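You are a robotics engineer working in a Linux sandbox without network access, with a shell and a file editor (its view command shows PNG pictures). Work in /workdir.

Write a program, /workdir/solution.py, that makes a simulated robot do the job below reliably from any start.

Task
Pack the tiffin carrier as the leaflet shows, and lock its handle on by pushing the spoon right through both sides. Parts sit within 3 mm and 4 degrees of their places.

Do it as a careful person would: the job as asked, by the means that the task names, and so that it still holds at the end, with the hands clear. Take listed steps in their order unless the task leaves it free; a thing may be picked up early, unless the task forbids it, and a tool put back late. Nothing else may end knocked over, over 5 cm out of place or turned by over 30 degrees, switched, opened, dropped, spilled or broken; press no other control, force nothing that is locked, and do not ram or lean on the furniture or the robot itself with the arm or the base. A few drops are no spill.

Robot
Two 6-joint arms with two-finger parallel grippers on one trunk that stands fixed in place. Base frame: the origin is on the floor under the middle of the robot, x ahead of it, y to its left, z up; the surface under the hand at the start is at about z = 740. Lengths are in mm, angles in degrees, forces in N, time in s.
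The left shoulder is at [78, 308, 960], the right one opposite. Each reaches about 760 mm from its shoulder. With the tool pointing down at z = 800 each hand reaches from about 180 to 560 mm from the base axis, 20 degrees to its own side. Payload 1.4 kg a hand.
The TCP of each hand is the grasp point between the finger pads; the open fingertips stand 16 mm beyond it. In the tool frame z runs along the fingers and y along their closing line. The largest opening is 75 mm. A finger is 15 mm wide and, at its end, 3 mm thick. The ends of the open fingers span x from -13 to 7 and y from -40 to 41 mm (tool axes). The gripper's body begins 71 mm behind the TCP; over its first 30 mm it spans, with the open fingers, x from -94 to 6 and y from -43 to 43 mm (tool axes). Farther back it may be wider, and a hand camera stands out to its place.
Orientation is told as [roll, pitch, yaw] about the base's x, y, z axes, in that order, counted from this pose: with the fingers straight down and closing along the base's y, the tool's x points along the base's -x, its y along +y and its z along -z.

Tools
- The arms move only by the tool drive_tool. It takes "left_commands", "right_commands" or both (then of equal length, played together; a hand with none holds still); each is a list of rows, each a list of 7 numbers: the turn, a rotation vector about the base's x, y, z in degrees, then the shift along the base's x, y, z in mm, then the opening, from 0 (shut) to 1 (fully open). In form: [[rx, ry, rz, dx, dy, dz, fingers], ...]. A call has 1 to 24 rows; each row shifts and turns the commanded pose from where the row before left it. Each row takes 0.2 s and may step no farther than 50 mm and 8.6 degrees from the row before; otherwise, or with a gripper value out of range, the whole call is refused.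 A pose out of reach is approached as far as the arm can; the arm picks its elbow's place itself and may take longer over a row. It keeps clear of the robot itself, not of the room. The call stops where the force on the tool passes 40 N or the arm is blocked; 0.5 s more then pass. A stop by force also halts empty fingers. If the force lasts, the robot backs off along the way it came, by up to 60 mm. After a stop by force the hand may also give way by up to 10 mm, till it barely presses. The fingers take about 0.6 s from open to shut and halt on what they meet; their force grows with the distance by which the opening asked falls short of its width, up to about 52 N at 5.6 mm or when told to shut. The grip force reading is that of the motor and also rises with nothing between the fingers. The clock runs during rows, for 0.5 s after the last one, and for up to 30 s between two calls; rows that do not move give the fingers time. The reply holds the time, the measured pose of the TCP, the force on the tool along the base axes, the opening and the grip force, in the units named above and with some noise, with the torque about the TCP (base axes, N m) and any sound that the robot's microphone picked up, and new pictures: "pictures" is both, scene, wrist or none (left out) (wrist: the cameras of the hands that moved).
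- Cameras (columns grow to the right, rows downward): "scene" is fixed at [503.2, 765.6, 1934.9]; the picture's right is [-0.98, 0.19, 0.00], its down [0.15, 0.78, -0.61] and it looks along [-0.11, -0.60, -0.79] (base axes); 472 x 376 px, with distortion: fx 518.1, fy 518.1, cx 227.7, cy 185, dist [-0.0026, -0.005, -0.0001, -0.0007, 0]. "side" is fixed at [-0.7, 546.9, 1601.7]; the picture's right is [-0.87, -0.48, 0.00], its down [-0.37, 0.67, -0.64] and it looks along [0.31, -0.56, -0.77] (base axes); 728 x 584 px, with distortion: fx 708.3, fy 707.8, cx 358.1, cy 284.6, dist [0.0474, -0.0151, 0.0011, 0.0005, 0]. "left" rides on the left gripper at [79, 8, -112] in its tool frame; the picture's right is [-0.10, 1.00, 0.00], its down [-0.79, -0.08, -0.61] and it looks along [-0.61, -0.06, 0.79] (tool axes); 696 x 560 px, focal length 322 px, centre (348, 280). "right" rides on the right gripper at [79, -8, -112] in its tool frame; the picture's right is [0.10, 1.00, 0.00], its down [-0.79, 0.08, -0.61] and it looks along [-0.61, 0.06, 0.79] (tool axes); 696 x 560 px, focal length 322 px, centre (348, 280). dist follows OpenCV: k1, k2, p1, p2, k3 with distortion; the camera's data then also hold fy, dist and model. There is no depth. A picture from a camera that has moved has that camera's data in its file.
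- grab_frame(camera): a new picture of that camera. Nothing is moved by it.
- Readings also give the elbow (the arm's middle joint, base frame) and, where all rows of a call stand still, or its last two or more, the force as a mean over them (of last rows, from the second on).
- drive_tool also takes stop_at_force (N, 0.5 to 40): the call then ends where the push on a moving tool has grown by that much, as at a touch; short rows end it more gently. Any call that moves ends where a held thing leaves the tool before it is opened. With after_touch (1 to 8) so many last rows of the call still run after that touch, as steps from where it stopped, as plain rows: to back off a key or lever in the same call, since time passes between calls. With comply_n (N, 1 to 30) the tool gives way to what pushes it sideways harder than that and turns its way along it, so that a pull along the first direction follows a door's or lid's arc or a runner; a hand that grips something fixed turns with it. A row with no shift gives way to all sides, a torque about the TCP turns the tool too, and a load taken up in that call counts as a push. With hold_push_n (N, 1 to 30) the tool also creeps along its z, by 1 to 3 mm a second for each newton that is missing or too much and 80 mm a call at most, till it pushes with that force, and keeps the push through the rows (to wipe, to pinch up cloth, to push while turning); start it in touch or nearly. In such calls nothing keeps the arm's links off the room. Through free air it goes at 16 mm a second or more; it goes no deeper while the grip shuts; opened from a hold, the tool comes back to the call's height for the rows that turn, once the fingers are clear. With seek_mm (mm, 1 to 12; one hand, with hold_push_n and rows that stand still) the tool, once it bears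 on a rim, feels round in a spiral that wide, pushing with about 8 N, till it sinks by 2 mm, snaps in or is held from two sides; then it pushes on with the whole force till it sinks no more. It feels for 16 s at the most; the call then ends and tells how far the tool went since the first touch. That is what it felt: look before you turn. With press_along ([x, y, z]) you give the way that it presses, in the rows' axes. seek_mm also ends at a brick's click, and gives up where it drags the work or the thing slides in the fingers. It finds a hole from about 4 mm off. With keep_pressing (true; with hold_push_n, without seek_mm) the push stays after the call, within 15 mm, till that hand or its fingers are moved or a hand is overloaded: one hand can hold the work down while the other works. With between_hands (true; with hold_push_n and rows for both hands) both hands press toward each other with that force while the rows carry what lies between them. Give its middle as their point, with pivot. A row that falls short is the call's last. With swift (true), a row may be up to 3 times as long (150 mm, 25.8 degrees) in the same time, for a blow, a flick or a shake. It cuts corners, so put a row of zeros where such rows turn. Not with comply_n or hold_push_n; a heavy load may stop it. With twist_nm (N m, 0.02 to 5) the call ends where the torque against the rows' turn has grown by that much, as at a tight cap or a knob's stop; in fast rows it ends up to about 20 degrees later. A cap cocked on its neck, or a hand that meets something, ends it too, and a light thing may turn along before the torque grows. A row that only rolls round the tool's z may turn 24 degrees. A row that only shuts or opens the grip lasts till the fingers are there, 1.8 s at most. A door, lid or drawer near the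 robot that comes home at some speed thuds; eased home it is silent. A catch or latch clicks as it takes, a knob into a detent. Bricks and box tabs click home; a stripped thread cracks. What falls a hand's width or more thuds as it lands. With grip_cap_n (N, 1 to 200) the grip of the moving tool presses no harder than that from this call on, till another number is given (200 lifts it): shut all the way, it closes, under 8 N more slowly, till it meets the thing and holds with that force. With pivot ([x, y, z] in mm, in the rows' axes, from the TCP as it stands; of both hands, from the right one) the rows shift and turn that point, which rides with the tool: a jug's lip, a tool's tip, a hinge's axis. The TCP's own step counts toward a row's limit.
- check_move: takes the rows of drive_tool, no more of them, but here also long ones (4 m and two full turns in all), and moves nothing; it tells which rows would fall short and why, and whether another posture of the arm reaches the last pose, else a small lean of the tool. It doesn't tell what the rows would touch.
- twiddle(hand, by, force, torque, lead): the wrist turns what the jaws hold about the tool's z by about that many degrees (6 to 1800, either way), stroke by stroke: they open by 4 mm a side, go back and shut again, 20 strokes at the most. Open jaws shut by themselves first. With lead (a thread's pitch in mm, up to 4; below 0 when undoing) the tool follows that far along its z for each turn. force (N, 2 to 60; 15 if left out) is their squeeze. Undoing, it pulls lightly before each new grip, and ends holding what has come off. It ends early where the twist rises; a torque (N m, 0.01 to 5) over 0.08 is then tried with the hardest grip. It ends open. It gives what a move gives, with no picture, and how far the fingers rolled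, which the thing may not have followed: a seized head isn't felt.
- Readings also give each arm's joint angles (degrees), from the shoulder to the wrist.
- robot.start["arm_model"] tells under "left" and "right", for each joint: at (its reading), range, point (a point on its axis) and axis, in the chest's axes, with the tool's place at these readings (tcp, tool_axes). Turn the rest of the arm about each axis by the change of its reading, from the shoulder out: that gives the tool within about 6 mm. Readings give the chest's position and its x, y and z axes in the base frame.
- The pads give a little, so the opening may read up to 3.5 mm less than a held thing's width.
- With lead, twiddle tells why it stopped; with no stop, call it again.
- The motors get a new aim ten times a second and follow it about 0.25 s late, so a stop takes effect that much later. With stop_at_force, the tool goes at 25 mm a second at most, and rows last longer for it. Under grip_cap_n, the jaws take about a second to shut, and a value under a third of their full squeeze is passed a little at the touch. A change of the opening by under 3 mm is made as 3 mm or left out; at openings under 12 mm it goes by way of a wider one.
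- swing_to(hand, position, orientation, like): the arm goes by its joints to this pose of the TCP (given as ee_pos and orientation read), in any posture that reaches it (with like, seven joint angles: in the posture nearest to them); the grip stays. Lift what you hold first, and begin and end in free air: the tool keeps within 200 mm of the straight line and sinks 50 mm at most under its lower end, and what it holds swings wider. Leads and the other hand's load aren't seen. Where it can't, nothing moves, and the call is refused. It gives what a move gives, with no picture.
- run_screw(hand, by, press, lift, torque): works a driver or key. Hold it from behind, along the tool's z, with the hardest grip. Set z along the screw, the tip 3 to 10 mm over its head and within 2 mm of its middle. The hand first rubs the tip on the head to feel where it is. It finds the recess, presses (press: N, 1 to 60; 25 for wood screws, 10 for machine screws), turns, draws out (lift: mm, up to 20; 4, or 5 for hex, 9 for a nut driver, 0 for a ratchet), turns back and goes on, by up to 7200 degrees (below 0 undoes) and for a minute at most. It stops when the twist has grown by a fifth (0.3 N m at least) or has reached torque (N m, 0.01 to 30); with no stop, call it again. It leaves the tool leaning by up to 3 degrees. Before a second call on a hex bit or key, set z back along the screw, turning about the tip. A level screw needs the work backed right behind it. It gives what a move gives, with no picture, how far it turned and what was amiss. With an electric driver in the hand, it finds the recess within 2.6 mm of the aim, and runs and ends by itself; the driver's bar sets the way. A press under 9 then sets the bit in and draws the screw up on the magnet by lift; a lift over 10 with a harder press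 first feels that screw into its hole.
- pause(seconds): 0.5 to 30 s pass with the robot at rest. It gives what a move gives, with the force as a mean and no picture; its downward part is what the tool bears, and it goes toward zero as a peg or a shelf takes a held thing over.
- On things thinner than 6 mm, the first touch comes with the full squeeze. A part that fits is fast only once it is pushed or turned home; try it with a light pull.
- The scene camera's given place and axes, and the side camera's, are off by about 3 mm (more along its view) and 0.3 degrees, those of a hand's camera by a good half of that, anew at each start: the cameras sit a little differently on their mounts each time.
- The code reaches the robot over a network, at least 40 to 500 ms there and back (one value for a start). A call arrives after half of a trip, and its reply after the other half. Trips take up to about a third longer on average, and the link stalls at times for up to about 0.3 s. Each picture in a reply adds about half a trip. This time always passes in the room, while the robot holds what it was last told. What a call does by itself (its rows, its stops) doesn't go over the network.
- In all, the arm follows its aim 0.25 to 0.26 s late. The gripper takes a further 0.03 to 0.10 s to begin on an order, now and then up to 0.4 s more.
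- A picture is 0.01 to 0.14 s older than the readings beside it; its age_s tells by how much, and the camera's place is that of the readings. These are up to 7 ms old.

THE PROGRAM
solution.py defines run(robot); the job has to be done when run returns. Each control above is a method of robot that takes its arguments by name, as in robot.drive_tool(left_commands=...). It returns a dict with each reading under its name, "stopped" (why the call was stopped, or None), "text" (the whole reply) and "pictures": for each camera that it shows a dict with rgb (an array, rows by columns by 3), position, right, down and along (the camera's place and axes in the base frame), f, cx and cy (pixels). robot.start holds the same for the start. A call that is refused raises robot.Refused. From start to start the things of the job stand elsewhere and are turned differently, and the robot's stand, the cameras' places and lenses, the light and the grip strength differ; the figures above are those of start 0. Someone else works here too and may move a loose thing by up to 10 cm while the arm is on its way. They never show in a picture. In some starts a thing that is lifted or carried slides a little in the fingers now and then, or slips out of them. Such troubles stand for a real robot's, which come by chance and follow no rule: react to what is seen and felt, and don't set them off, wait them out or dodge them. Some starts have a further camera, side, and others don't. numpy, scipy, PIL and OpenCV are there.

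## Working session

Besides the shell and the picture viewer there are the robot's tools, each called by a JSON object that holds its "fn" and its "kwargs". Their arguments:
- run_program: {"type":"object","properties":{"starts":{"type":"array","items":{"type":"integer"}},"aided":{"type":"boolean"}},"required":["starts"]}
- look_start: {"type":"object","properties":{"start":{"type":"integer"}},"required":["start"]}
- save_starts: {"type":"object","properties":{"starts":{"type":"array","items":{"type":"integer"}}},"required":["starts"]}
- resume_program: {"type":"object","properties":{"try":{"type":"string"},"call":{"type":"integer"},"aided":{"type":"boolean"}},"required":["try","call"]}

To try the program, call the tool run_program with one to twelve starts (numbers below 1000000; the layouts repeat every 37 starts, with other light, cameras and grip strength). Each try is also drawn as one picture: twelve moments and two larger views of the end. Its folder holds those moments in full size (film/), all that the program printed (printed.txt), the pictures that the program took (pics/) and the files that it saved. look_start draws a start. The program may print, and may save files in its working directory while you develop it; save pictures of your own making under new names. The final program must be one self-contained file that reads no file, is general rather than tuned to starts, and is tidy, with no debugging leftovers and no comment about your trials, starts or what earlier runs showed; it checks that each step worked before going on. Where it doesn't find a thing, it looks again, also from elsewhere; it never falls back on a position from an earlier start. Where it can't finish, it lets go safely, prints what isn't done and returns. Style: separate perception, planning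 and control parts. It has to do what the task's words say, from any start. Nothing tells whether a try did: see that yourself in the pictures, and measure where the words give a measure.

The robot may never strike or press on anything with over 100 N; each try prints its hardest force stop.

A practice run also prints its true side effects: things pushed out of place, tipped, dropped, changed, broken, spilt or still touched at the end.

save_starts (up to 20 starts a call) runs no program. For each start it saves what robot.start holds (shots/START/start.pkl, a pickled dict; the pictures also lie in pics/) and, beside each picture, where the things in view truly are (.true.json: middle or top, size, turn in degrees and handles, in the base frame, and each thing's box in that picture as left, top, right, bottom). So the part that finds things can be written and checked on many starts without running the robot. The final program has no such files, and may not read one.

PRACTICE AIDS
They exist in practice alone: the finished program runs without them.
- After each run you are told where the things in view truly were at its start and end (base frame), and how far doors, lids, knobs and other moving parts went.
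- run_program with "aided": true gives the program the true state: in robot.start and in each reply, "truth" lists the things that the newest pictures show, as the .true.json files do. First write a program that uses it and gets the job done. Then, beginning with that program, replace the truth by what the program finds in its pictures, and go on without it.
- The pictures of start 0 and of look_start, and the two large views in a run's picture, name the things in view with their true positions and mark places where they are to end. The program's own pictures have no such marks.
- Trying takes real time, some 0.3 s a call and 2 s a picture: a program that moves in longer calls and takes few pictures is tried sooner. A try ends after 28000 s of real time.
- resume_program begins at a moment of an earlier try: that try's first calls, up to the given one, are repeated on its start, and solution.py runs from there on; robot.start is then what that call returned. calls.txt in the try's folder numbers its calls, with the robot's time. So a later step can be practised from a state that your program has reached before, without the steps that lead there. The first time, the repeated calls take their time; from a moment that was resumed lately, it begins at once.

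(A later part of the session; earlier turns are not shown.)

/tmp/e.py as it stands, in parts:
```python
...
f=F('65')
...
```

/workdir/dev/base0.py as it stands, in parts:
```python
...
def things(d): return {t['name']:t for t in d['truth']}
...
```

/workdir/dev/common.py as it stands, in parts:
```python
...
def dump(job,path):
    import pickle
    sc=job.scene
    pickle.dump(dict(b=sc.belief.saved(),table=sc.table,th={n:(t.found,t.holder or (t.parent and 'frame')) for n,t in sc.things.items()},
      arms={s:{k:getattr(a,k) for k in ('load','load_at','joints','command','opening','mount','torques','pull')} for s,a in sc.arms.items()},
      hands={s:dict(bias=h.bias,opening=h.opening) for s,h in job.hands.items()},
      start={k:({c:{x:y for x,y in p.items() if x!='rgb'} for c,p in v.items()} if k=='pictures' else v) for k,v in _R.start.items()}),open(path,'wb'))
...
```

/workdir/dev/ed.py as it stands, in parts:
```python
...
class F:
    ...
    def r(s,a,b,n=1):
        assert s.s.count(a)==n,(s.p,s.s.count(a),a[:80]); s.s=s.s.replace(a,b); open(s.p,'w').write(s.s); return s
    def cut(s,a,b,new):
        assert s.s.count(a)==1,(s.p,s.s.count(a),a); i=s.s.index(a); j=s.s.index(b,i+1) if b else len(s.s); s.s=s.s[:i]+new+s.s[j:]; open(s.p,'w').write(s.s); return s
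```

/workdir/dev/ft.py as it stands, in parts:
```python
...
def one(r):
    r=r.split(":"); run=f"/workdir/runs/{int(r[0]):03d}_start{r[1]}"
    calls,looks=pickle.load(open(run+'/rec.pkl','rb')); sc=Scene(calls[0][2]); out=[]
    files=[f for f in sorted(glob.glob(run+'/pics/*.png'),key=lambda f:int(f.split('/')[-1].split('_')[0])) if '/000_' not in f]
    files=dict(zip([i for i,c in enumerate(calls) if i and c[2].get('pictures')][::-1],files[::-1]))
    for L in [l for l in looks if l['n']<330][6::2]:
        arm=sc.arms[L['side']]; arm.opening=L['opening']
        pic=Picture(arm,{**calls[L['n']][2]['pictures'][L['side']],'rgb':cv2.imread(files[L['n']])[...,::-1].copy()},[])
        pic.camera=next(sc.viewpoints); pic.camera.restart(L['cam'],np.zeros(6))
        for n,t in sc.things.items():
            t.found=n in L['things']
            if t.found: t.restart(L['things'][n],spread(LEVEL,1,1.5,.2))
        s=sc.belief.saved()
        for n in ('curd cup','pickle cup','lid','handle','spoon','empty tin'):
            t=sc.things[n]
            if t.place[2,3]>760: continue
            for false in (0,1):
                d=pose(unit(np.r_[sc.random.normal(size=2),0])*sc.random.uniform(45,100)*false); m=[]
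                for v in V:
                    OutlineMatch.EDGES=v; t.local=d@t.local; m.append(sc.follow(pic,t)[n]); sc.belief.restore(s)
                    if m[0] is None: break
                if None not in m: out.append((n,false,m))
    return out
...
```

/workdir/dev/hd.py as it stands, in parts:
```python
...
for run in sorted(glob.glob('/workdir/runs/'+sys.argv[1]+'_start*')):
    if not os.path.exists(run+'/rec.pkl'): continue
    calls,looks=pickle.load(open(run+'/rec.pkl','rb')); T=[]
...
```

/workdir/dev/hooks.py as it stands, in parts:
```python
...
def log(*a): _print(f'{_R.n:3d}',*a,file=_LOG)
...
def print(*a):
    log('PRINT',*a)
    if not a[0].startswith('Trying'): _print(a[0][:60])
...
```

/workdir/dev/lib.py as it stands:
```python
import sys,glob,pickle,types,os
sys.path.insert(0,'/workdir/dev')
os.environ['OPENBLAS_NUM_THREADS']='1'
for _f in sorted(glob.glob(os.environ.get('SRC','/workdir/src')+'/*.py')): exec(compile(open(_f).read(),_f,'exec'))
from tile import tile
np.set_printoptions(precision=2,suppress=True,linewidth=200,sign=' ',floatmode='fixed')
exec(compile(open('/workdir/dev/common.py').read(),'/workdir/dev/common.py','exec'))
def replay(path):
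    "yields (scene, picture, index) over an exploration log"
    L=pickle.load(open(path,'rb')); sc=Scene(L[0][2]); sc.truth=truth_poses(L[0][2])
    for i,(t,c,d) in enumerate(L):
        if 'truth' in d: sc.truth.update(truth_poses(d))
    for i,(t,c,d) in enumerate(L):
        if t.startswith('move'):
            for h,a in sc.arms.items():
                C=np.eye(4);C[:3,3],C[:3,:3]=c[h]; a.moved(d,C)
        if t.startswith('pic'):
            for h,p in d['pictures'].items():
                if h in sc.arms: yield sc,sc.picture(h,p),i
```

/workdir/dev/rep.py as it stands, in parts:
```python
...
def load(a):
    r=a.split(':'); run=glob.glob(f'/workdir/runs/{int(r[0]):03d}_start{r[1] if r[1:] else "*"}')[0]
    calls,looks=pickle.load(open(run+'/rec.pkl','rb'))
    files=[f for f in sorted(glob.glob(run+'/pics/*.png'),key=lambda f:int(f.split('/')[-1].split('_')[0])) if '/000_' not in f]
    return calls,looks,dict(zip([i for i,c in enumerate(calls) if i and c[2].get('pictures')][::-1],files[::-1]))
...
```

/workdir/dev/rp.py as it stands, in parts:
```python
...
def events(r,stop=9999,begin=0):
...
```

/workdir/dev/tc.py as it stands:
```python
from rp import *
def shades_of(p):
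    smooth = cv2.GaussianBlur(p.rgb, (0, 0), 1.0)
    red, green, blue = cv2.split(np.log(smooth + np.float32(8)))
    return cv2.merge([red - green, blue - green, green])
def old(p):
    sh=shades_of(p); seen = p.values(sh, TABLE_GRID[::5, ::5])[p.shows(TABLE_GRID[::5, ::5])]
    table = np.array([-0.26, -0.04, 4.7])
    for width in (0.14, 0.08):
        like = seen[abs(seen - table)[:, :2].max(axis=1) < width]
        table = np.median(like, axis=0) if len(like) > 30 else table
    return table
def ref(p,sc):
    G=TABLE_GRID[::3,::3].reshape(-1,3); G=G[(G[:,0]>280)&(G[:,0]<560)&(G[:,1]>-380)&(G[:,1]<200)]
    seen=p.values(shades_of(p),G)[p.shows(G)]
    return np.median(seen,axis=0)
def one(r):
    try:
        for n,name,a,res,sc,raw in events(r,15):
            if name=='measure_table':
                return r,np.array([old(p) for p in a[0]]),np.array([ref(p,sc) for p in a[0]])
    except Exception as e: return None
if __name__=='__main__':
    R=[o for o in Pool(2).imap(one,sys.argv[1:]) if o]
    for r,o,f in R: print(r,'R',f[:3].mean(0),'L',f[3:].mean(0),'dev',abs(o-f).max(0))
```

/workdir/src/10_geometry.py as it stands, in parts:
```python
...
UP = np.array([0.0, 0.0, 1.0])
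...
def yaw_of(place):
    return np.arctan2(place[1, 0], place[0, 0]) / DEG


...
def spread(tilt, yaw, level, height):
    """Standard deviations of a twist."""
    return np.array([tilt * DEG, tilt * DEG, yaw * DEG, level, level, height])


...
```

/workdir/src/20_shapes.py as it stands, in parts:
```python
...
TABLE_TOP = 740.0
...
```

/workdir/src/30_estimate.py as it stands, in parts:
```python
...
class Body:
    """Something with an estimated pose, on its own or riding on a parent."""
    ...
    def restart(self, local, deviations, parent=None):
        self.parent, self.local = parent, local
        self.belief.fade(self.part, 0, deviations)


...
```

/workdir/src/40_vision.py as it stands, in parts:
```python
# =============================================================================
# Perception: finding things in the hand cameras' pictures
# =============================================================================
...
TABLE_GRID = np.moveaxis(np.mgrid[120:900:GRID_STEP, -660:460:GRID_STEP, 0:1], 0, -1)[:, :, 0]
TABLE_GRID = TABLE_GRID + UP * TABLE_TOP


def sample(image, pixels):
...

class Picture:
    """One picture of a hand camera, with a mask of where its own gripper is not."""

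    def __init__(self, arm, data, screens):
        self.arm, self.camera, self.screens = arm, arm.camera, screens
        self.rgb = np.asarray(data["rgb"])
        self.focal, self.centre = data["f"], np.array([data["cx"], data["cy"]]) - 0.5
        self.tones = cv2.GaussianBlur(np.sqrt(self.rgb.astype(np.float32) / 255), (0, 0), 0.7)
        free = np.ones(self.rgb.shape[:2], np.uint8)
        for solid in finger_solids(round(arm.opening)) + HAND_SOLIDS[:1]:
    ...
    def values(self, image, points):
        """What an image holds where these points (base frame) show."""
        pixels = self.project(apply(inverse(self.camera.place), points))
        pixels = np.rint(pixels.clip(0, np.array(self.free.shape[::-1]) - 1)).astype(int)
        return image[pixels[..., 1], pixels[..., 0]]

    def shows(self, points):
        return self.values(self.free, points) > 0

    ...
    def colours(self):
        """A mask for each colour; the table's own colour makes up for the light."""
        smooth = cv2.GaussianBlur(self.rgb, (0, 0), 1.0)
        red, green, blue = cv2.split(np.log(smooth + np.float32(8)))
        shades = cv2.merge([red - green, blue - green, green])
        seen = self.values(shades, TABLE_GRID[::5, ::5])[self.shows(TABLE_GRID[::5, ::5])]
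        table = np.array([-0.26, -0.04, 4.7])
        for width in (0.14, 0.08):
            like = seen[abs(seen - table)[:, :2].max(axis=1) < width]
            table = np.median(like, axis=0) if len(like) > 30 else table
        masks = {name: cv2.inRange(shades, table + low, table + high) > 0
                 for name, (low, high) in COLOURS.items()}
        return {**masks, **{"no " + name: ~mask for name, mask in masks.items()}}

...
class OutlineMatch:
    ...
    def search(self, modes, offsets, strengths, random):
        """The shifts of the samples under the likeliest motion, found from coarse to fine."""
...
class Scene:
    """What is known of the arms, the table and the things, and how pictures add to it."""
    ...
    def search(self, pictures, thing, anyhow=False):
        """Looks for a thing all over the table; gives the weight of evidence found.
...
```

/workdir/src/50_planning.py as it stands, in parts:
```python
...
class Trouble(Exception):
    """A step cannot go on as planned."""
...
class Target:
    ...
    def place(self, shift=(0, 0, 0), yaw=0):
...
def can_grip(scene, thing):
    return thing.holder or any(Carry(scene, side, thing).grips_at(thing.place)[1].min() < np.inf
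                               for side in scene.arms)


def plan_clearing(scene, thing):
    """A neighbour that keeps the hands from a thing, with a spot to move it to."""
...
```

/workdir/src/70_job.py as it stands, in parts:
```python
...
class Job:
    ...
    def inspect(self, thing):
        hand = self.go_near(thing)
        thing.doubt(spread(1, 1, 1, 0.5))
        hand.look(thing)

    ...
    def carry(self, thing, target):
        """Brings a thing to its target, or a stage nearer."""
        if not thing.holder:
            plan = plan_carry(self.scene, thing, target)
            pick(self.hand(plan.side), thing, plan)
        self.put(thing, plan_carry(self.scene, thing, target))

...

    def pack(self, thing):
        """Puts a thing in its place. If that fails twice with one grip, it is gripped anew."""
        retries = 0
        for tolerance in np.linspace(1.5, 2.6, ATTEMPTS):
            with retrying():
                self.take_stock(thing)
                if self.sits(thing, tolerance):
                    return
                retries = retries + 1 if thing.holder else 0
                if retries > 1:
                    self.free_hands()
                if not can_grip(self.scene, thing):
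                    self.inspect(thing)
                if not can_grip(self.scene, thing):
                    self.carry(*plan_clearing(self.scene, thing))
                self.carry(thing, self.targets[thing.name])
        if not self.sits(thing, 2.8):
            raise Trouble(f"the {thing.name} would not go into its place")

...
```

```bash
cd /workdir/dev && cat > tc2.py <<'E'
from tc import *
MID=TABLE_GRID[50:150:3,90:290:3]
def shift(seen,table,widths):
    for width in widths:
        like = seen[abs(seen - table)[:, :2].max(axis=1) < width]
        table = np.median(like, axis=0) if len(like) > 30 else table
    return table
def one(r):
    rr=r.split(':'); run=f"/workdir/runs/{int(rr[0]):03d}_start{rr[1]}"
    try: calls,looks=pickle.load(open(run+'/rec.pkl','rb'))
    except Exception: return None
    sc=Scene(calls[0][2])
    files=[f for f in sorted(glob.glob(run+'/pics/*.png'),key=lambda f:int(f.split('/')[-1].split('_')[0])) if '/000_' not in f]
    files=dict(zip([i for i,c in enumerate(calls) if i and c[2].get('pictures')][::-1],files[::-1]))
    out=[]
    for side in ('right','left'):
        Ls=[l for l in looks if l['side']==side]; Ls=Ls[:3]+Ls[3::6]; E=[];O=[];first=None
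        for L in Ls:
            arm=sc.arms[side]; arm.opening=L['opening']
            p=Picture(arm,{**calls[L['n']][2]['pictures'][side],'rgb':cv2.imread(files[L['n']])[...,::-1].copy()},[])
            p.camera=next(sc.viewpoints); p.camera.restart(L['cam'],np.zeros(6))
            sh=shades_of(p); seen=p.values(sh,MID)[p.shows(MID)]
            if first is None: med=np.median(seen,axis=0); first=shift(seen,med,(0.08,0.08,0.08))
            E.append(shift(seen,first,(0.08,0.08))); O.append(old(p))
        E=np.array(E);O=np.array(O)
        out.append(f"{side[0]} {first[:2]} med{med[0]-first[0]:+.2f} new {E[:,0].min()-first[0]:+.2f} {E[:,0].max()-first[0]:+.2f} old {O[:,0].min()-first[0]:+.2f} {O[:,0].max()-first[0]:+.2f} d{(O-E).mean(0)}")
    return r+' '+' | '.join(out)
if __name__=='__main__':
    for o in Pool(2).imap(one,sys.argv[1:]):
        if o: print(o.replace('0.','.').replace('[ ','['),flush=True)
E
python3 tc2.py 30:{128..139} 26:{116..127}
```

```text
30:128 r [-.32 -.04] med+.04 new -.01 +.04 old -.01 +.04 d[-.00 -.00 -.07] | l [-.28 -.05] med+.04 new -.04 +.01 old -.04 -.00 d[-.01  .02 -.04]
30:129 r [-.34  .00] med+.02 new -.02 +.06 old -.01 +.19 d[.02 -.00 -.03] | l [-.35  .01] med+.02 new -.03 +.01 old -.03 +.00 d[-.00 -.00  .00]
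30:130 r [-.34  .02] med+.02 new -.02 +.07 old -.01 +.06 d[-.01 -.01 -.02] | l [-.30 -.02] med+.01 new -.04 +.07 old -.03 +.04 d[.00 -.02 -.03]
30:131 r [-.32  .02] med+.02 new -.02 +.03 old -.01 +.02 d[-.00 -.00 -.03] | l [-.31 -.01] med+.03 new -.03 +.00 old -.03 -.01 d[-.01  .00 -.02]
30:132 r [-.27 -.07] med+.02 new -.04 +.04 old -.02 +.04 d[-.00 -.00 -.04] | l [-.32 -.05] med+.02 new -.05 +.02 old -.04 +.19 d[.06  .01  .12]
30:133 r [-.31 -.08] med+.02 new -.02 +.03 old -.01 +.14 d[.01  .01 -.07] | l [-.30 -.06] med+.02 new -.03 +.02 old -.03 +.00 d[-.01 -.01 -.10]
30:134 r [-.44  .06] med+.02 new -.04 +.03 old +.29 +.32 d[.30 -.02  .37] | l [-.35  .02] med+.02 new -.03 +.04 old -.01 +.05 d[.00 -.02 -.06]
30:135 r [-.35 -.02] med+.01 new -.02 +.04 old -.02 +.09 d[.00 -.01 -.04] | l [-.33 -.05] med+.01 new -.03 +.01 old -.03 +.01 d[.00 -.01 -.05]
30:136 r [-.35  .02] med+.03 new -.02 +.05 old -.02 +.19 d[.01  .00 -.04] | l [-.36  .00] med+.04 new -.05 +.02 old -.03 -.00 d[.00 -.01 -.11]
30:137 r [-.20 -.13] med+.02 new -.02 +.03 old -.02 +.01 d[-.00 -.00 -.06] | l [-.33 -.05] med+.04 new -.04 +.02 old -.04 +.16 d[.05  .02  .07]
30:138 r [-.27 -.10] med+.03 new -.03 +.03 old -.02 +.15 d[.00  .00 -.04] | l [-.27 -.08] med+.02 new -.06 +.01 old -.03 -.00 d[.01 -.02 -.12]
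30:139 r [-.36  .00] med+.02 new -.02 +.08 old -.00 +.09 d[.00 -.01 -.05] | l [-.36  .00] med+.02 new -.01 +.01 old -.02 +.01 d[-.00 -.01 -.09]
26:116 r [-.35  .04] med+.02 new -.01 +.05 old -.00 +.04 d[.00 -.01 -.05] | l [-.34  .04] med+.03 new -.03 +.02 old -.01 +.04 d[.01 -.02 -.06]
26:117 r [-.29 -.09] med+.02 new -.02 +.03 old -.02 +.04 d[.00 -.00 -.03] | l [-.29 -.08] med+.02 new -.04 +.05 old -.04 +.01 d[-.01  .00 -.03]
26:118 r [-.30 -.07] med+.06 new -.03 +.04 old -.03 +.16 d[.00  .01 -.02] | l [-.28 -.07] med+.04 new -.05 +.00 old -.04 -.01 d[-.00 -.01 -.09]
26:119 r [-.33 -.04] med+.04 new -.01 +.03 old -.01 +.02 d[-.00 -.00 -.07] | l [-.28 -.05] med+.03 new -.04 +.04 old -.04 -.00 d[-.01  .00 -.07]
26:120 r [-.30 -.04] med+.02 new -.03 +.03 old -.02 +.11 d[.00 -.00 -.01] | l [-.29 -.04] med+.03 new -.04 +.01 old -.04 +.01 d[-.00 -.00 -.01]
26:121 r [-.33 -.01] med+.02 new -.03 +.05 old -.02 +.03 d[-.00 -.01 -.03] | l [-.36 -.04] med+.04 new -.04 +.02 old -.02 +.15 d[.02 -.02 -.04]
26:122 r [-.35 -.06] med+.03 new -.03 +.04 old -.02 +.18 d[.01  .01 -.01] | l [-.31 -.05] med+.03 new -.05 +.02 old -.04 +.00 d[.00 -.01 -.08]
26:123 r [-.31 -.06] med+.02 new -.01 +.03 old -.01 +.03 d[-.00 -.00 -.04] | l [-.31 -.05] med+.02 new -.03 +.02 old -.02 +.01 d[-.00 -.01 -.04]
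26:124 r [-.33 -.05] med+.02 new -.03 +.05 old -.00 +.04 d[.01 -.01 -.01] | l [-.32 -.05] med+.02 new -.03 +.01 old -.02 +.01 d[.00 -.00 -.01]
26:125 r [-.32 -.08] med+.03 new -.02 +.03 old -.00 +.18 d[.02  .01  .00] | l [-.36 -.01] med+.02 new -.03 +.03 old -.01 +.23 d[.02 -.04 -.06]
26:126 r [-.24 -.09] med+.02 new -.04 +.02 old -.03 +.05 d[.00 -.01 -.04] | l [-.29 -.07] med+.03 new -.04 +.01 old -.06 -.01 d[-.01  .00 -.07]
26:127 r [-.36 -.04] med+.03 new -.03 +.04 old -.02 +.10 d[.01 -.00 -.03] | l [-.36 -.02] med+.03 new -.05 +.02 old -.03 -.01 d[.00 -.01 -.08]
```

```bash
cd /workdir && rm -rf /tmp/src_old && cp -r src /tmp/src_old && cat dev/ed.py; grep -n "missing" src/50_planning.py src/30_estimate.py; sed -n '/^class Arm/,/^class Thing/p' src/30_estimate.py | head -60; sed -n '/^def can_grip/,$p' src/50_planning.py | head -60; grep -n "def restore" -A14 dev/common.py; grep -n "def snapshot\|def state" -A8 dev/common.py
```

```text
import glob
class F:
    "checked edits of a source file"
    def __init__(s,k): s.p=(glob.glob(f'/workdir/src/{k}*') or glob.glob(f'/workdir/dev/{k}.py'))[0]; s.s=open(s.p).read()
    def r(s,a,b,n=1):
        assert s.s.count(a)==n,(s.p,s.s.count(a),a[:80]); s.s=s.s.replace(a,b); open(s.p,'w').write(s.s); return s
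    def cut(s,a,b,new):
        assert s.s.count(a)==1,(s.p,s.s.count(a),a); i=s.s.index(a); j=s.s.index(b,i+1) if b else len(s.s); s.s=s.s[:i]+new+s.s[j:]; open(s.p,'w').write(s.s); return s
src/30_estimate.py:114:    """A thing of the job. It is missing while it does not show where it was last found."""
src/30_estimate.py:118:        self.name, self.shape, self.found, self.missing = name, SHAPES[name], False, True
src/30_estimate.py:122:        self.missing = True
class Arm:
    """Where a hand truly is: its joints have offsets, bend under load and have play."""

    WANDER = np.array([0.10, 0.10, 0.12, 0.15, 0.12, 0.12])

    def __init__(self, belief, side, start):
        self.belief, self.side = belief, side
        self.chain = Chain(start["arm_model"][side], np.array(start["chest position"]))
        self.offset = belief.add(np.zeros(6), [1.6, 1.2, 1.5, 3.5, 2.5, 4.0])
        self.flex = belief.add([0, 0.05, 0.3, 0.3, 0.1, 0.1], [0, 0.08, 0.15, 0.25, 0.25, 0.3])
        self.play = belief.add([-0.15, -0.04, -0.06, -0.06, -0.05, -0.06], [0.06] * 6)
        self.wander = belief.add(np.zeros(6), self.WANDER)
        self.shoulder = Body(belief, pose(self.chain.points[0]), spread(0.3, 0.1, 10, 10))
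        self.load, self.load_at = 0.0, np.zeros(3)
        self.joints = self.command = self.chain.solve(read_pose(start, side)[None])[0][0]
        self.read(start)
        self.mount = inverse(read_pose(start, side)) @ camera_pose(start["pictures"][side])
        self.camera = Body(belief, self.mount, spread(0.2, 0.2, 1.5, 2.0), self)

    def read(self, reply):
        self.opening = reply[self.side + "_gripper_width"]
        self.stands_at(read_pose(reply, self.side))

    def stands_at(self, reading):
        """Takes in the tool's pose as the motors tell it."""
        before, self.joints = self.joints, self.chain.solve(reading[None])[0][0]
        self.torques = self.chain.weight_torques(self.joints, self.load, self.load_at)
        self.pull = np.tanh((self.command - self.joints) / 0.15)
        travel = np.linalg.norm(self.joints - before)
        kept = np.exp(-travel / 40 - min(travel, 0.5) / 5)
        self.belief.fade(self.wander, kept, self.WANDER * np.sqrt(1 - kept ** 2))

    def joint_errors(self, torques, pull=0.0):
        mean = self.belief.mean
        return (mean[self.offset] + mean[self.flex] * torques + mean[self.play] * pull
                + mean[self.wander])

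    @property
    def base(self):
        return self.shoulder.place @ pose(-self.chain.points[0])

    def true_joints(self, tools):
        return self.chain.solve(inverse(self.base) @ tools, self.joint_errors(self.torques))

    def readings_at(self, tools):
        """What the joints read when the tool truly is at these poses."""
        return np.array([
            joints - self.joint_errors(self.chain.weight_torques(
                joints - self.joint_errors(self.torques), self.load, self.load_at))
            for joints in self.true_joints(tools)[0]])

    def locate(self):
        base, jacobian = self.shoulder.locate()
        base = base @ pose(-self.chain.points[0])
        tool, points, axes = self.chain.forward(
            self.joints + self.joint_errors(self.torques, self.pull))
        twists = adjoint(base) @ np.c_[axes, np.cross(points, axes)].T * DEG
        jacobian[:, self.offset] = jacobian[:, self.wander] = twists
        jacobian[:, self.flex] = twists * self.torques
        jacobian[:, self.play] = twists * self.pull
def can_grip(scene, thing):
    return thing.holder or any(Carry(scene, side, thing).grips_at(thing.place)[1].min() < np.inf
                               for side in scene.arms)


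def plan_clearing(scene, thing):
    """A neighbour that keeps the hands from a thing, with a spot to move it to."""
    others = [other for other in movable_things(scene) if other is not thing]
    for other in sorted(others, key=lambda other: apart(other.place, thing.place))[:5]:
        for spot in table_spots(scene, other, scene.things["frame"].place[:2, 3]):
            stands, other.local = other.local, spot.place()
            helps, other.local = can_grip(scene, thing), stands
            if helps and direct_carry(scene, other, spot).target:
                return other, spot
    raise Trouble(f"no hand can get at the {thing.name}")


def stand_costs(scene, places):
    """For each of these poses of the frame, how awkward the right hand's last steps would be."""
    tools = np.array([grasp((23, 0, 195), 180, 6), grasp((-23, 0, 145), 180, 36),
                      grasp((0, 0, 275), 180, 32), grasp((236, 0, 190), 180, 24),
                      grasp((236, 0, 190), 180, 24, -24)])
    space = Workspace(scene, "right", [*scene.arms.values(), *map(scene.things.get, HOLDS)])
    costs = space.cost((places[:, None] @ tools).reshape(-1, 4, 4), 31)
    return costs.reshape(len(places), -1).sum(axis=1)


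def plan_stand(scene):
    """The next thing to move, with its target, to have the frame stand handy; None if it does."""
    frame = scene.things["frame"]
    present = stand_costs(scene, frame.place[None])[0]
    if present < HANDY:
        return None
    movable = movable_things(scene)
    spots = frame.place[:2, 3] + np.mgrid[-225:121:15, -210:211:15].reshape(2, -1).T
    reach = np.linalg.norm(spots - scene.arms["right"].shoulder.place[:2, 3], axis=1)
    spots = spots[(abs(reach - 400) < 80) & (free_gaps(scene, spots, movable + scene.stack()) > 70)]
    places = np.array([pose((*spot, TABLE_TOP), UP * yaw)
                       for spot in spots for yaw in range(-140, -90, 8)])
    in_the_way = [[thing for thing in movable
                   if apart_sideways(thing.place, place) < ROOM_ROUND_FRAME] for place in places]
    costs = (stand_costs(scene, places) + [10 * len(things) for things in in_the_way]
             + np.linalg.norm((places - frame.place)[:, :3, 3], axis=1) / 25)
    for index in np.argsort(costs)[:12]:
        if costs[index] + 8 < present:
            spot, (thing, *_) = places[index, :2, 3], in_the_way[index] + [frame]
            targets = ([Target((*spot, 0), [[UP * 25]], [yaw_of(places[index])])] if thing is frame
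                       else table_spots(scene, thing, spot))
            plan = cheapest(direct_carry(scene, thing, target) for target in targets)
            if plan.target:
                return thing, plan.target
    return None
47:def restore(sc,d):
48-    sc.belief.restore(d['b']); sc.table=d['table']
49-    for n,(f,p) in d['th'].items(): sc.things[n].found=f; sc.things[n].missing=not f; sc.things[n].parent=sc.arms.get(p) or sc.things.get(p)
50-    for s in sc.arms: vars(sc.arms[s]).update(d['arms'][s])
51-def resumed(robot):
52-    import pickle,base64,zlib
53-    d=pickle.loads(zlib.decompress(base64.b64decode(STATE))); robot.start=d['start']; robot.calls[0]=('start',{},d['start']); robot.last={**d['start'],**robot.last}; job=Job(robot)
54-    restore(job.scene,d)
55-    for s in job.hands: vars(job.hands[s]).update(d['hands'][s])
56-    return job
```

```bash
cd /workdir/dev && python3 - <<'E'
from ed import F
F('30').r("""        self.camera = Body(belief, self.mount, spread(0.2, 0.2, 1.5, 2.0), self)
""","""        self.camera = Body(belief, self.mount, spread(0.2, 0.2, 1.5, 2.0), self)
        self.table_shade = None
""")
F('40').r("""TABLE_GRID = TABLE_GRID + UP * TABLE_TOP
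""","""TABLE_GRID = TABLE_GRID + UP * TABLE_TOP
TABLE_MIDDLE = TABLE_GRID[50:160:3, 90:290:3]
""").cut('''        """A mask for each colour; the table's own''','''        masks = {name''','''        """A mask for each colour; the table's own colour makes up for the light.

        A camera's first picture, a wide view, tells how the table looks to that camera.
        """
        smooth = cv2.GaussianBlur(self.rgb, (0, 0), 1.0)
        red, green, blue = cv2.split(np.log(smooth + np.float32(8)))
        shades = cv2.merge([red - green, blue - green, green])
        seen = self.values(shades, TABLE_MIDDLE)[self.shows(TABLE_MIDDLE)]
        if self.arm.table_shade is None:
            self.arm.table_shade = common_shade(seen, np.median(seen, axis=0))
        table = common_shade(seen, self.arm.table_shade)
''').r('''class Picture:
''','''def common_shade(shades, shade):
    """The middle of the cluster of shades whose hue is like that of the given one."""
    for _ in range(3):
        like = shades[abs(shades - shade)[:, :2].max(axis=1) < 0.08]
        shade = np.median(like, axis=0) if len(like) > 30 else shade
    return shade


class Picture:
''')
F('50').r('''"""A neighbour that keeps the hands from a thing, with a spot to move it to."""''','''"""A neighbour that keeps the hands from a thing, with a spot to move it to; or None."""''').r('''    raise Trouble(f"no hand can get at the {thing.name}")
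''','''    return None
''')
F('70').r('''                if not can_grip(self.scene, thing):
                    self.inspect(thing)
                if not can_grip(self.scene, thing):
                    self.carry(*plan_clearing(self.scene, thing))
''','''                if not can_grip(self.scene, thing):
                    self.make_way(thing)
''').r('''    def pack(self, thing):
''','''    def make_way(self, thing):
        """Clears the room round a thing; where that would not help, it has to be sought anew."""
        self.inspect(thing)
        if can_grip(self.scene, thing):
            return
        move = plan_clearing(self.scene, thing)
        if not move:
            thing.missing = not thing.parent
            raise Trouble(f"no hand can get at the {thing.name}")
        self.carry(*move)

    def pack(self, thing):
''')
E
cat > sv.py <<'E'
"sv.py OUT RUN:start...: replays the survey; saves what is found"
from rp import *
def one(r):
    try:
        for n,name,a,res,sc,raw in events(r,15):
            if name=='measure_table': pics=a[0]; break
        else: return r,None
    except FileNotFoundError: return r,None
    ev={t.name:sc.search(pics,t) for t in sc.things.values() if not t.found}
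    return r,({t.name:(t.found,ev.get(t.name),t.place[:3,3].copy(),yaw_of(t.place)) for t in sc.things.values()},sc.table)
if __name__=='__main__':
    pickle.dump({r:o for r,o in Pool(2).imap(one,sys.argv[2:]) if o},open(sys.argv[1],'wb'))
E
R=$(ls -d ../runs/02[0-6]_*/ev.pkl ../runs/030*/ev.pkl | sed 's/.*runs.0//; s/_start/:/; s/.ev.pkl//' | tr '\n' ' '); echo $R > /tmp/R; wc -w /tmp/R; time python3 sv.py /tmp/new.pkl $R;  SRC=/tmp/src_old python3 sv.py /tmp/old.pkl $R
```

```text
70 /tmp/R
real	4m12.383s
user	8m10.095s
sys	0m4.080s
```

```bash
cd /workdir/dev && cat > svc.py <<'E'
import pickle,numpy as np,sys
O=pickle.load(open(sys.argv[1],'rb'));N=pickle.load(open(sys.argv[2],'rb'))
print(len(O),len(N))
for name in next(iter(N.values()))[0]:
    for lab,D in (('old',O),('new',N)):
        e=sorted((round(d[0][name][1],2),r) for r,d in D.items() if d[0][name][1] is not None)
        if e: print(name,lab,len(e),'med',e[len(e)//2][0],[(float(a),b) for a,b in e[:4]])
for r in N:
    for name,(f,e,p,y) in N[r][0].items():
        o=O[r][0][name]
        if np.linalg.norm(o[2]-p)>6: print('diff',r,name,o[2].round(),p.round())
T=np.array([d[1].ravel() for d in N.values()]); 
print('depth',np.sort(T[:,2]-T[:,0]).astype(int)); print('width',np.sort(T[:,3]-T[:,1]).astype(int))
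E
python3 svc.py /tmp/old.pkl /tmp/new.pkl
```

```text
68 68
empty tin old 68 med 1.71 [(0.66, '30:131'), (0.81, '21:94'), (0.81, '22:106'), (0.94, '26:122')]
empty tin new 68 med 1.72 [(0.69, '30:131'), (0.81, '22:106'), (0.82, '21:94'), (0.93, '26:122')]
frame old 68 med 1.73 [(0.0, '22:109'), (0.66, '30:136'), (0.7, '24:106'), (0.79, '24:114')]
frame new 68 med 1.72 [(0.67, '30:136'), (0.7, '24:106'), (0.76, '24:114'), (0.82, '30:138')]
pickle cup old 1 med 0.32 [(0.32, '20:45')]
pickle cup new 2 med 0.23 [(0.22, '20:45'), (0.23, '26:119')]
curd cup old 68 med 0.93 [(0.3, '24:91'), (0.34, '21:91'), (0.34, '30:136'), (0.39, '22:91')]
curd cup new 68 med 0.94 [(0.29, '24:91'), (0.33, '30:136'), (0.37, '21:91'), (0.37, '22:91')]
handle old 68 med 1.02 [(0.2, '22:109'), (0.21, '24:92'), (0.22, '22:92'), (0.22, '30:129')]
handle new 68 med 1.04 [(0.0, '26:119'), (0.18, '30:129'), (0.22, '22:92'), (0.23, '24:92')]
rest old 68 med 1.37 [(0.0, '20:52'), (0.0, '30:134'), (0.25, '26:126'), (0.8, '21:97')]
rest new 68 med 1.34 [(0.22, '20:52'), (0.29, '26:126'), (0.81, '21:97'), (0.93, '26:119')]
spoon old 68 med 2.26 [(0.0, '30:134'), (1.49, '21:97'), (1.54, '26:119'), (1.67, '20:51')]
spoon new 68 med 2.25 [(1.54, '21:97'), (1.61, '26:119'), (1.68, '20:51'), (1.74, '30:133')]
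leaflet old 68 med 2.76 [(0.0, '30:134'), (0.55, '21:97'), (0.83, '24:111'), (1.56, '22:109')]
leaflet new 68 med 2.78 [(0.69, '21:97'), (1.58, '24:115'), (1.8, '30:137'), (2.09, '30:134')]
diff 20:47 rice tin [349. 241. 740.] [339. 249. 740.]
diff 20:47 bean tin [493. 149. 740.] [483. 159. 740.]
diff 20:47 spinach tin [283. -67. 740.] [277. -59. 740.]
diff 20:47 lid [308.  95. 740.] [300. 102. 740.]
diff 20:47 empty tin [ 399. -214.  740.] [ 395. -206.  740.]
diff 20:47 frame [470.  -0. 740.] [463.  10. 740.]
diff 20:47 pickle cup [ 424. -321.  740.] [ 422. -312.  740.]
diff 20:47 curd cup [ 284. -242.  740.] [ 281. -235.  740.]
diff 20:47 handle [600. 227. 740.] [590. 239. 740.]
diff 20:47 rest [ 570. -173.  740.] [ 566. -162.  740.]
diff 20:47 spoon [ 568. -186.  756.] [ 564. -174.  756.]
diff 20:47 leaflet [721. -90. 740.] [716. -76. 740.]
diff 20:52 rest [0. 0. 0.] [ 601. -286.  740.]
diff 20:58 rice tin [342. 177. 740.] [347. 172. 740.]
diff 20:58 bean tin [519.  85. 740.] [521.  77. 740.]
diff 20:58 empty tin [ 441. -312.  740.] [ 434. -318.  740.]
diff 20:58 frame [437. -72. 740.] [435. -78. 740.]
diff 20:58 pickle cup [ 264. -383.  740.] [ 255. -385.  740.]
diff 20:58 curd cup [ 316. -309.  740.] [ 308. -312.  740.]
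diff 20:58 handle [536. 213. 740.] [541. 204. 740.]
diff 20:58 rest [ 555. -119.  740.] [ 552. -128.  740.]
diff 20:58 spoon [ 555. -131.  756.] [ 551. -140.  756.]
diff 20:58 leaflet [715. -81. 740.] [713. -94. 740.]
diff 20:59 rice tin [352. 122. 740.] [354. 116. 740.]
diff 20:59 bean tin [577.  41. 740.] [578.  33. 740.]
diff 20:59 spinach tin [ 359. -209.  740.] [ 357. -215.  740.]
diff 20:59 empty tin [ 516. -263.  740.] [ 513. -271.  740.]
diff 20:59 frame [ 507. -114.  740.] [ 506. -121.  740.]
diff 20:59 pickle cup [ 486. -444.  740.] [ 481. -451.  740.]
diff 20:59 curd cup [ 633. -378.  740.] [ 629. -388.  740.]
diff 20:59 handle [506. 168. 740.] [508. 160. 740.]
diff 20:59 rest [ 615. -192.  740.] [ 613. -201.  740.]
diff 20:59 spoon [ 618. -205.  756.] [ 616. -214.  756.]
diff 20:59 leaflet [ 778. -101.  740.] [ 778. -112.  740.]
diff 21:97 spinach tin [ 460. -356.  740.] [ 454. -358.  740.]
diff 21:97 handle [625.  66. 740.] [627.  60. 740.]
diff 21:97 rest [ 636. -169.  740.] [ 633. -175.  740.]
diff 21:97 spoon [ 638. -182.  756.] [ 636. -187.  756.]
diff 21:97 leaflet [ 521. -552.  740.] [784. -90. 740.]
diff 21:98 rice tin [364. 211. 740.] [371. 205. 740.]
diff 21:98 bean tin [534.  87. 740.] [537.  76. 740.]
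diff 21:98 spinach tin [ 397. -280.  740.] [ 389. -286.  740.]
diff 21:98 empty tin [ 581. -370.  740.] [ 570. -382.  740.]
diff 21:98 frame [512. -59. 740.] [511. -69. 740.]
diff 21:98 pickle cup [ 412. -401.  740.] [ 401. -408.  740.]
diff 21:98 curd cup [ 524. -245.  740.] [ 517. -256.  740.]
diff 21:98 handle [519. 228. 740.] [527. 217. 740.]
diff 21:98 rest [ 618. -164.  740.] [ 614. -178.  740.]
diff 21:98 spoon [ 619. -176.  756.] [ 615. -190.  756.]
diff 21:98 leaflet [771. -18. 740.] [771. -36. 740.]
diff 22:101 curd cup [ 227. -347.  740.] [ 232. -349.  740.]
diff 22:102 leaflet [781. -36. 740.] [782. -30. 740.]
diff 22:105 rice tin [286.  51. 740.] [289.  60. 740.]
diff 22:105 bean tin [449.  23. 740.] [452.  34. 740.]
diff 22:105 spinach tin [ 298. -299.  740.] [ 305. -289.  740.]
diff 22:105 lid [ 299. -142.  740.] [ 304. -132.  740.]
diff 22:105 empty tin [ 454. -349.  740.] [ 461. -337.  740.]
diff 22:105 frame [ 447. -140.  740.] [ 452. -128.  740.]
diff 22:105 pickle cup [ 440. -494.  740.] [ 449. -482.  740.]
diff 22:105 curd cup [ 301. -461.  740.] [ 309. -451.  740.]
diff 22:105 handle [714.  72. 740.] [716.  84. 740.]
diff 22:105 rest [ 556. -258.  740.] [ 562. -245.  740.]
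diff 22:105 spoon [ 556. -271.  756.] [ 562. -258.  756.]
diff 22:105 leaflet [ 701. -235.  740.] [ 706. -221.  740.]
diff 22:106 rice tin [270. 120. 740.] [275. 116. 740.]
diff 22:106 bean tin [443.  21. 740.] [446.  12. 740.]
diff 22:106 empty tin [ 528. -411.  740.] [ 520. -421.  740.]
diff 22:106 frame [ 415. -171.  740.] [ 413. -179.  740.]
diff 22:106 curd cup [ 400. -305.  740.] [ 395. -312.  740.]
diff 22:106 handle [503. 160. 740.] [509. 150. 740.]
diff 22:106 rest [ 518. -203.  740.] [ 515. -213.  740.]
diff 22:106 spoon [ 518. -215.  756.] [ 515. -225.  756.]
diff 22:106 leaflet [ 663. -108.  740.] [ 662. -122.  740.]
diff 22:108 rice tin [296. 225. 740.] [292. 230. 740.]
diff 22:108 bean tin [506. 159. 740.] [502. 165. 740.]
diff 22:108 empty tin [ 507. -302.  740.] [ 505. -296.  740.]
diff 22:108 frame [411.  -2. 740.] [408.   3. 740.]
diff 22:108 handle [450. 288. 740.] [445. 293. 740.]
diff 22:108 rest [ 540. -119.  740.] [ 537. -113.  740.]
diff 22:108 spoon [ 539. -130.  756.] [ 536. -124.  756.]
diff 22:108 leaflet [682. -20. 740.] [679. -14. 740.]
diff 22:109 rice tin [330. 183. 740.] [329. 175. 740.]
diff 22:109 bean tin [499. 185. 740.] [511. 187. 740.]
diff 22:109 spinach tin [ 312. -143.  740.] [ 313. -134.  740.]
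diff 22:109 lid [291.  11. 740.] [297.  21. 740.]
diff 22:109 frame [0. 0. 0.] [452.   1. 740.]
diff 22:109 pickle cup [ 460. -305.  740.] [ 454. -301.  740.]
diff 22:109 curd cup [ 340. -269.  740.] [ 336. -262.  740.]
diff 22:109 handle [545. 270. 740.] [562. 292. 740.]
diff 22:109 leaflet [722.   2. 740.] [728.  17. 740.]
diff 22:98 empty tin [ 572. -379.  740.] [ 577. -373.  740.]
diff 22:98 pickle cup [ 403. -406.  740.] [ 409. -403.  740.]
diff 22:98 handle [526. 220. 740.] [521. 225. 740.]
diff 22:98 rest [ 615. -175.  740.] [ 617. -168.  740.]
diff 22:98 spoon [ 616. -187.  756.] [ 618. -180.  756.]
diff 22:98 leaflet [771. -32. 740.] [770. -23. 740.]
diff 24:107 rice tin [368. 109. 740.] [367. 101. 740.]
diff 24:107 bean tin [696.  87. 740.] [693.  71. 740.]
diff 24:107 spinach tin [ 325. -327.  740.] [ 314. -335.  740.]
diff 24:107 lid [333. -39. 740.] [329. -47. 740.]
diff 24:107 empty tin [ 479. -367.  740.] [ 467. -378.  740.]
diff 24:107 frame [ 488. -126.  740.] [ 481. -137.  740.]
diff 24:107 pickle cup [ 351. -475.  740.] [ 336. -484.  740.]
diff 24:107 curd cup [ 370. -165.  740.] [ 362. -174.  740.]
diff 24:107 handle [545. 129. 740.] [543. 117. 740.]
diff 24:107 rest [ 588. -212.  740.] [ 580. -225.  740.]
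diff 24:107 spoon [ 587. -224.  756.] [ 578. -237.  756.]
diff 24:107 leaflet [ 738. -217.  740.] [ 729. -234.  740.]
diff 24:111 leaflet [717. -89. 740.] [720. -29. 740.]
diff 24:115 leaflet [667. -35. 740.] [666. -41. 740.]
diff 24:98 rice tin [372. 203. 740.] [368. 208. 740.]
diff 24:98 bean tin [538.  74. 740.] [534.  80. 740.]
diff 24:98 spinach tin [ 390. -289.  740.] [ 387. -284.  740.]
diff 24:98 lid [343. -30. 740.] [339. -25. 740.]
diff 24:98 empty tin [ 572. -384.  740.] [ 569. -378.  740.]
diff 24:98 frame [512. -72. 740.] [509. -66. 740.]
diff 24:98 pickle cup [ 402. -410.  740.] [ 399. -405.  740.]
diff 24:98 curd cup [ 518. -258.  740.] [ 515. -253.  740.]
diff 24:98 handle [528. 215. 740.] [523. 221. 740.]
diff 24:98 rest [ 616. -180.  740.] [ 609. -174.  740.]
diff 24:98 spoon [ 616. -192.  756.] [ 613. -186.  756.]
diff 24:98 leaflet [772. -38. 740.] [768. -32. 740.]
diff 26:119 handle [484. 186. 740.] [0. 0. 0.]
diff 26:120 rice tin [273. 232. 740.] [268. 235. 740.]
diff 26:120 bean tin [421. 133. 740.] [416. 138. 740.]
diff 26:120 handle [556. 239. 740.] [551. 245. 740.]
diff 26:120 rest [ 528. -115.  740.] [ 527. -109.  740.]
diff 26:120 spoon [ 527. -127.  756.] [ 526. -121.  756.]
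diff 26:120 leaflet [674. -65. 740.] [672. -57. 740.]
diff 30:131 handle [427. 136. 740.] [422. 140. 740.]
diff 30:131 leaflet [ 663. -183.  740.] [ 661. -176.  740.]
diff 30:132 rice tin [347. 172. 740.] [336. 179. 740.]
diff 30:132 bean tin [521.  76. 740.] [513.  88. 740.]
diff 30:132 lid [276. -21. 740.] [271. -15. 740.]
diff 30:132 empty tin [ 433. -318.  740.] [ 436. -309.  740.]
diff 30:132 frame [435. -78. 740.] [431. -68. 740.]
diff 30:132 pickle cup [ 255. -385.  740.] [ 260. -381.  740.]
diff 30:132 curd cup [ 307. -312.  740.] [ 311. -306.  740.]
diff 30:132 handle [541. 204. 740.] [529. 216. 740.]
diff 30:132 rest [ 552. -128.  740.] [ 550. -115.  740.]
diff 30:132 spoon [ 551. -140.  756.] [ 550. -127.  756.]
diff 30:132 leaflet [712. -94. 740.] [710. -76. 740.]
diff 30:133 leaflet [773. -94. 740.] [ 773. -100.  740.]
diff 30:134 rice tin [362. 151. 740.] [387. 126. 740.]
diff 30:134 bean tin [520. 176. 740.] [546. 138. 740.]
diff 30:134 spinach tin [ 471. -325.  740.] [ 461. -357.  740.]
diff 30:134 lid [ 337. -164.  740.] [ 340. -187.  740.]
diff 30:134 empty tin [ 478. -169.  740.] [ 480. -201.  740.]
diff 30:134 frame [500. -12. 740.] [513. -47. 740.]
diff 30:134 pickle cup [ 344. -325.  740.] [ 335. -348.  740.]
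diff 30:134 curd cup [355. -27. 740.] [367. -52. 740.]
diff 30:134 handle [612. 104. 740.] [633.  61. 740.]
diff 30:134 rest [0. 0. 0.] [ 640. -173.  740.]
diff 30:134 spoon [0. 0. 0.] [ 642. -185.  756.]
diff 30:134 leaflet [0. 0. 0.] [792. -85. 740.]
diff 30:137 empty tin [ 451. -321.  740.] [ 446. -326.  740.]
diff 30:137 pickle cup [ 440. -447.  740.] [ 432. -452.  740.]
diff 30:137 curd cup [ 341. -425.  740.] [ 334. -427.  740.]
diff 30:137 rest [ 574. -181.  740.] [ 571. -188.  740.]
diff 30:137 spoon [ 573. -193.  756.] [ 571. -201.  756.]
diff 30:137 leaflet [ 722. -130.  740.] [ 722. -140.  740.]
depth [399 402 411 423 423 435 459 459 465 471 474 483 483 486 489 492 492 495
 501 501 501 522 531 534 534 537 549 549 564 564 570 573 573 576 579 579
 585 612 618 618 621 621 624 624 624 624 624 624 624 627 627 627 627 630
 630 630 630 630 633 633 633 633 636 636 636 642 651 654]
width [672 720 744 747 747 747 747 750 750 750 750 750 750 750 750 750 750 750
 750 750 750 750 750 750 750 750 750 750 750 750 750 750 750 750 750 750
 750 750 750 750 750 750 753 753 753 753 753 753 753 753 753 753 753 753
 753 753 753 753 753 756 756 759 759 762 768 768 768 783]
```

```bash
cd /workdir/dev && cat > sv2.py <<'E'
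from rp import *
for r in sys.argv[1:]:
  for n,name,a,res,sc,raw in events(r,15):
    if name=='take_bearings':
        m=sc.belief.mean
        print(n,*[f"{s[0]} {m[A.offset]} sh{(A.shoulder.place[:3,3]-A.chain.points[0]).round()}" for s,A in sc.arms.items()],' '.join(f"{t.name[:4]}{t.place[:2,3].round().astype(int)}" for t in sc.things.values() if t.found))
E
python3 sv2.py 30:134 | sed 's/\.00//g; s/  */ /g'; SRC=/tmp/src_old python3 sv2.py 30:134| sed 's/\.00//g; s/  */ /g'; sed -n 1,112p ../src/30_estimate.py
```

```text
3 l [ 0 0 0 0 0 0] sh[ 0 0 0] r [-1.46 -0.67 -0.88 -0.83 4.05 7.37] sh[-3 1 6] rice[ 448 116] bean[ 606 107] spin[ 458 -373] lid[ 360 -189] pick[ 334 -348]
5 l [ 0 0 0 0 0 0] sh[ 0 0 0] r [-5.29 0.02 -1.12 -1.80 3.23 -0.50] sh[-1 2 7] rice[ 427 117] bean[ 586 119] spin[ 472 -373] lid[ 360 -195] pick[ 345 -355]
7 l [ 0 0 0 0 0 0] sh[ 0 0 0] r [-5.38 -0.72 -1.16 -1.11 3.40 -1.11] sh[ 0 3 4] rice[ 419 116] bean[ 579 120] spin[ 469 -374] lid[ 356 -196] pick[ 342 -358]
10 l [-0.33 1.01 -0.84 -0.91 0.49 -5.62] sh[ 20 -10 11] r [-4.11 -1.08 -0.91 -1.14 3.41 -1.13] sh[-16 11 3] rice[ 392 131] bean[ 552 139] spin[ 453 -355] lid[ 336 -181] pick[ 326 -343]
12 l [ 3.65 0.22 -0.40 0.27 0.75 0.36] sh[ 24 0 9] r [-2.32 -1.23 -0.68 -1.30 3.44 -1.34] sh[-17 1 3] rice[ 376 134] bean[ 535 148] spin[ 454 -351] lid[ 330 -182] pick[ 327 -344]
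14 l [ 3.45 -0.19 -0.20 0.29 0.84 0.09] sh[26 -1 7] r [-2.35 -1.26 -0.65 -1.32 3.45 -1.32] sh[-18 2 2] rice[ 375 134] bean[ 534 148] spin[ 452 -350] lid[ 329 -181] pick[ 325 -342]
3 l [ 0 0 0 0 0 0] sh[ 0 0 0] r [-0.13 -0.57 -1 -1.53 2.66 -4.50] sh[ 0 -0 7] rice[ 354 151] bean[ 511 179] spin[ 477 -325] pick[ 350 -328]
5 l [ 0 0 0 0 0 0] sh[ 0 0 0] r [-0.09 0.01 -1.13 -2.09 2.97 -1.57] sh[-1 0 7] rice[ 378 147] bean[ 536 168] spin[ 476 -334] pick[ 349 -331]
7 l [ 0 0 0 0 0 0] sh[ 0 0 0] r [-0.10 -0.18 -1.20 -1.86 3.17 -1.79] sh[-1 0 6] rice[ 374 145] bean[ 532 166] spin[ 475 -335] pick[ 348 -332]
10 l [ 0.14 -0.09 -0.58 0.54 1 0.32] sh[ 4 -2 7] r [ 0.53 -0.38 -1.15 -1.80 3.10 -1.82] sh[-5 2 5] rice[ 366 151] bean[ 524 175] spin[ 472 -328] lid[ 339 -165] pick[ 345 -327]
12 l [ 0.46 0.08 -0.49 0.37 0.79 0.72] sh[ 4 -1 7] r [ 0.68 -0.34 -1.13 -1.87 3.08 -1.89] sh[-5 0 5] rice[ 364 150] bean[ 522 174] spin[ 472 -328] lid[ 338 -166] pick[ 344 -327]
14 l [ 0.22 -0.28 -0.37 0.46 0.87 0.45] sh[ 5 -2 4] r [ 0.70 -0.35 -1.10 -1.89 3.09 -1.86] sh[-6 2 5] rice[ 362 151] bean[ 520 175] spin[ 470 -327] lid[ 337 -165] pick[ 343 -326]

# =============================================================================
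# Perception: the estimate of where the arms and the things are
# =============================================================================


class Belief:
    """A Kalman filter's state: the arms' errors and small corrections to all poses."""

    def __init__(self):
        self.mean, self.covariance, self.bodies = np.zeros(0), np.zeros((0, 0)), []

    def add(self, mean, deviations):
        start = len(self.mean)
        self.mean = np.r_[self.mean, mean]
        self.covariance = block_diag(self.covariance, np.diag(np.square(deviations)))
        return slice(start, len(self.mean))

    def fade(self, part, kept, deviations):
        """Keeps that share of what is known of some entries, and adds new doubt."""
        self.mean[part] *= kept
        self.covariance[part] *= kept
        self.covariance[:, part] *= kept
        self.covariance[part, part] += np.diag(np.square(deviations))

    def update(self, measure, common_noise=0.0, rounds=3):
        """Takes in a measurement of a pose.

        measure() gives, for the present mean, the misses, their weights, their slopes
        by a twist of the pose, and that twist's slopes by the state. The common noise is
        the covariance of a false twist that all the misses share.
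        """
        before = self.mean
        for _ in range(rounds):
            misses, weights, slopes, jacobian = measure()
            information = slopes.T @ (weights[:, None] * slopes)
            shared = self.covariance @ jacobian.T
            doubt = jacobian @ shared + common_noise
            gain = shared @ np.linalg.inv(np.eye(6) + information @ doubt)
            misses = misses + slopes @ jacobian @ (self.mean - before)
            self.mean = before + gain @ slopes.T @ (weights * misses)
        covariance = self.covariance - gain @ information @ shared.T
        self.covariance = (covariance + covariance.T) / 2
        for body in self.bodies:
            body.local = body.local @ twisted(self.mean[body.part])
            self.mean[body.part] = 0

    def saved(self):
        return self.mean.copy(), self.covariance.copy(), [body.local for body in self.bodies]

    def restore(self, saved):
        self.mean, self.covariance = saved[0].copy(), saved[1].copy()
        for body, local in zip(self.bodies, saved[2]):
            body.local = local


class Body:
    """Something with an estimated pose, on its own or riding on a parent."""

    def __init__(self, belief, local, deviations, parent=None):
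        self.belief, self.local, self.parent = belief, local, parent
        self.part = belief.add(np.zeros(6), deviations)
        belief.bodies.append(self)

    def locate(self):
        """The pose, and the slopes of its twist (base axes) by the state."""
        place, jacobian = self.parent_located()
        place = place @ self.local @ twisted(self.belief.mean[self.part])
        jacobian[:, self.part] = adjoint(place)
        return place, jacobian

    def parent_located(self):
        if self.parent:
            return self.parent.locate()
        return np.eye(4), np.zeros((6, len(self.belief.mean)))

    @property
    def place(self):
        return self.locate()[0]

    def seen_from(self, other):
        """The pose in the other's axes, and the slopes of its own twist by the state."""
        (place, jacobian), (base, base_jacobian) = self.locate(), other.locate()
        return inverse(base) @ place, adjoint(inverse(place)) @ (jacobian - base_jacobian)

    def attach(self, parent):
        """Changes the parent and keeps the pose, with all that is known of it."""
        belief, (place, jacobian) = self.belief, self.locate()
        self.parent = parent
        base, base_jacobian = self.parent_located()
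        self.local = inverse(base) @ place
        change = np.eye(len(belief.mean))
        change[self.part] = adjoint(inverse(place)) @ (jacobian - base_jacobian)
        belief.covariance = change @ belief.covariance @ change.T

    def doubt(self, deviations, about=None):
        """Allows for a motion of this size, in its own axes or in those of a given pose."""
        motion = adjoint(np.eye(4) if about is None else inverse(self.place) @ about) * deviations
        self.belief.covariance[self.part, self.part] += motion @ motion.T

    def turn(self, turn):
        """Turns its own axes, with all that is known of it."""
        self.local = self.local @ turn
        change, covariance = adjoint(inverse(turn)), self.belief.covariance
        covariance[self.part] = change @ covariance[self.part]
        covariance[:, self.part] = covariance[:, self.part] @ change.T

    def restart(self, local, deviations, parent=None):
        self.parent, self.local = parent, local
        self.belief.fade(self.part, 0, deviations)
```

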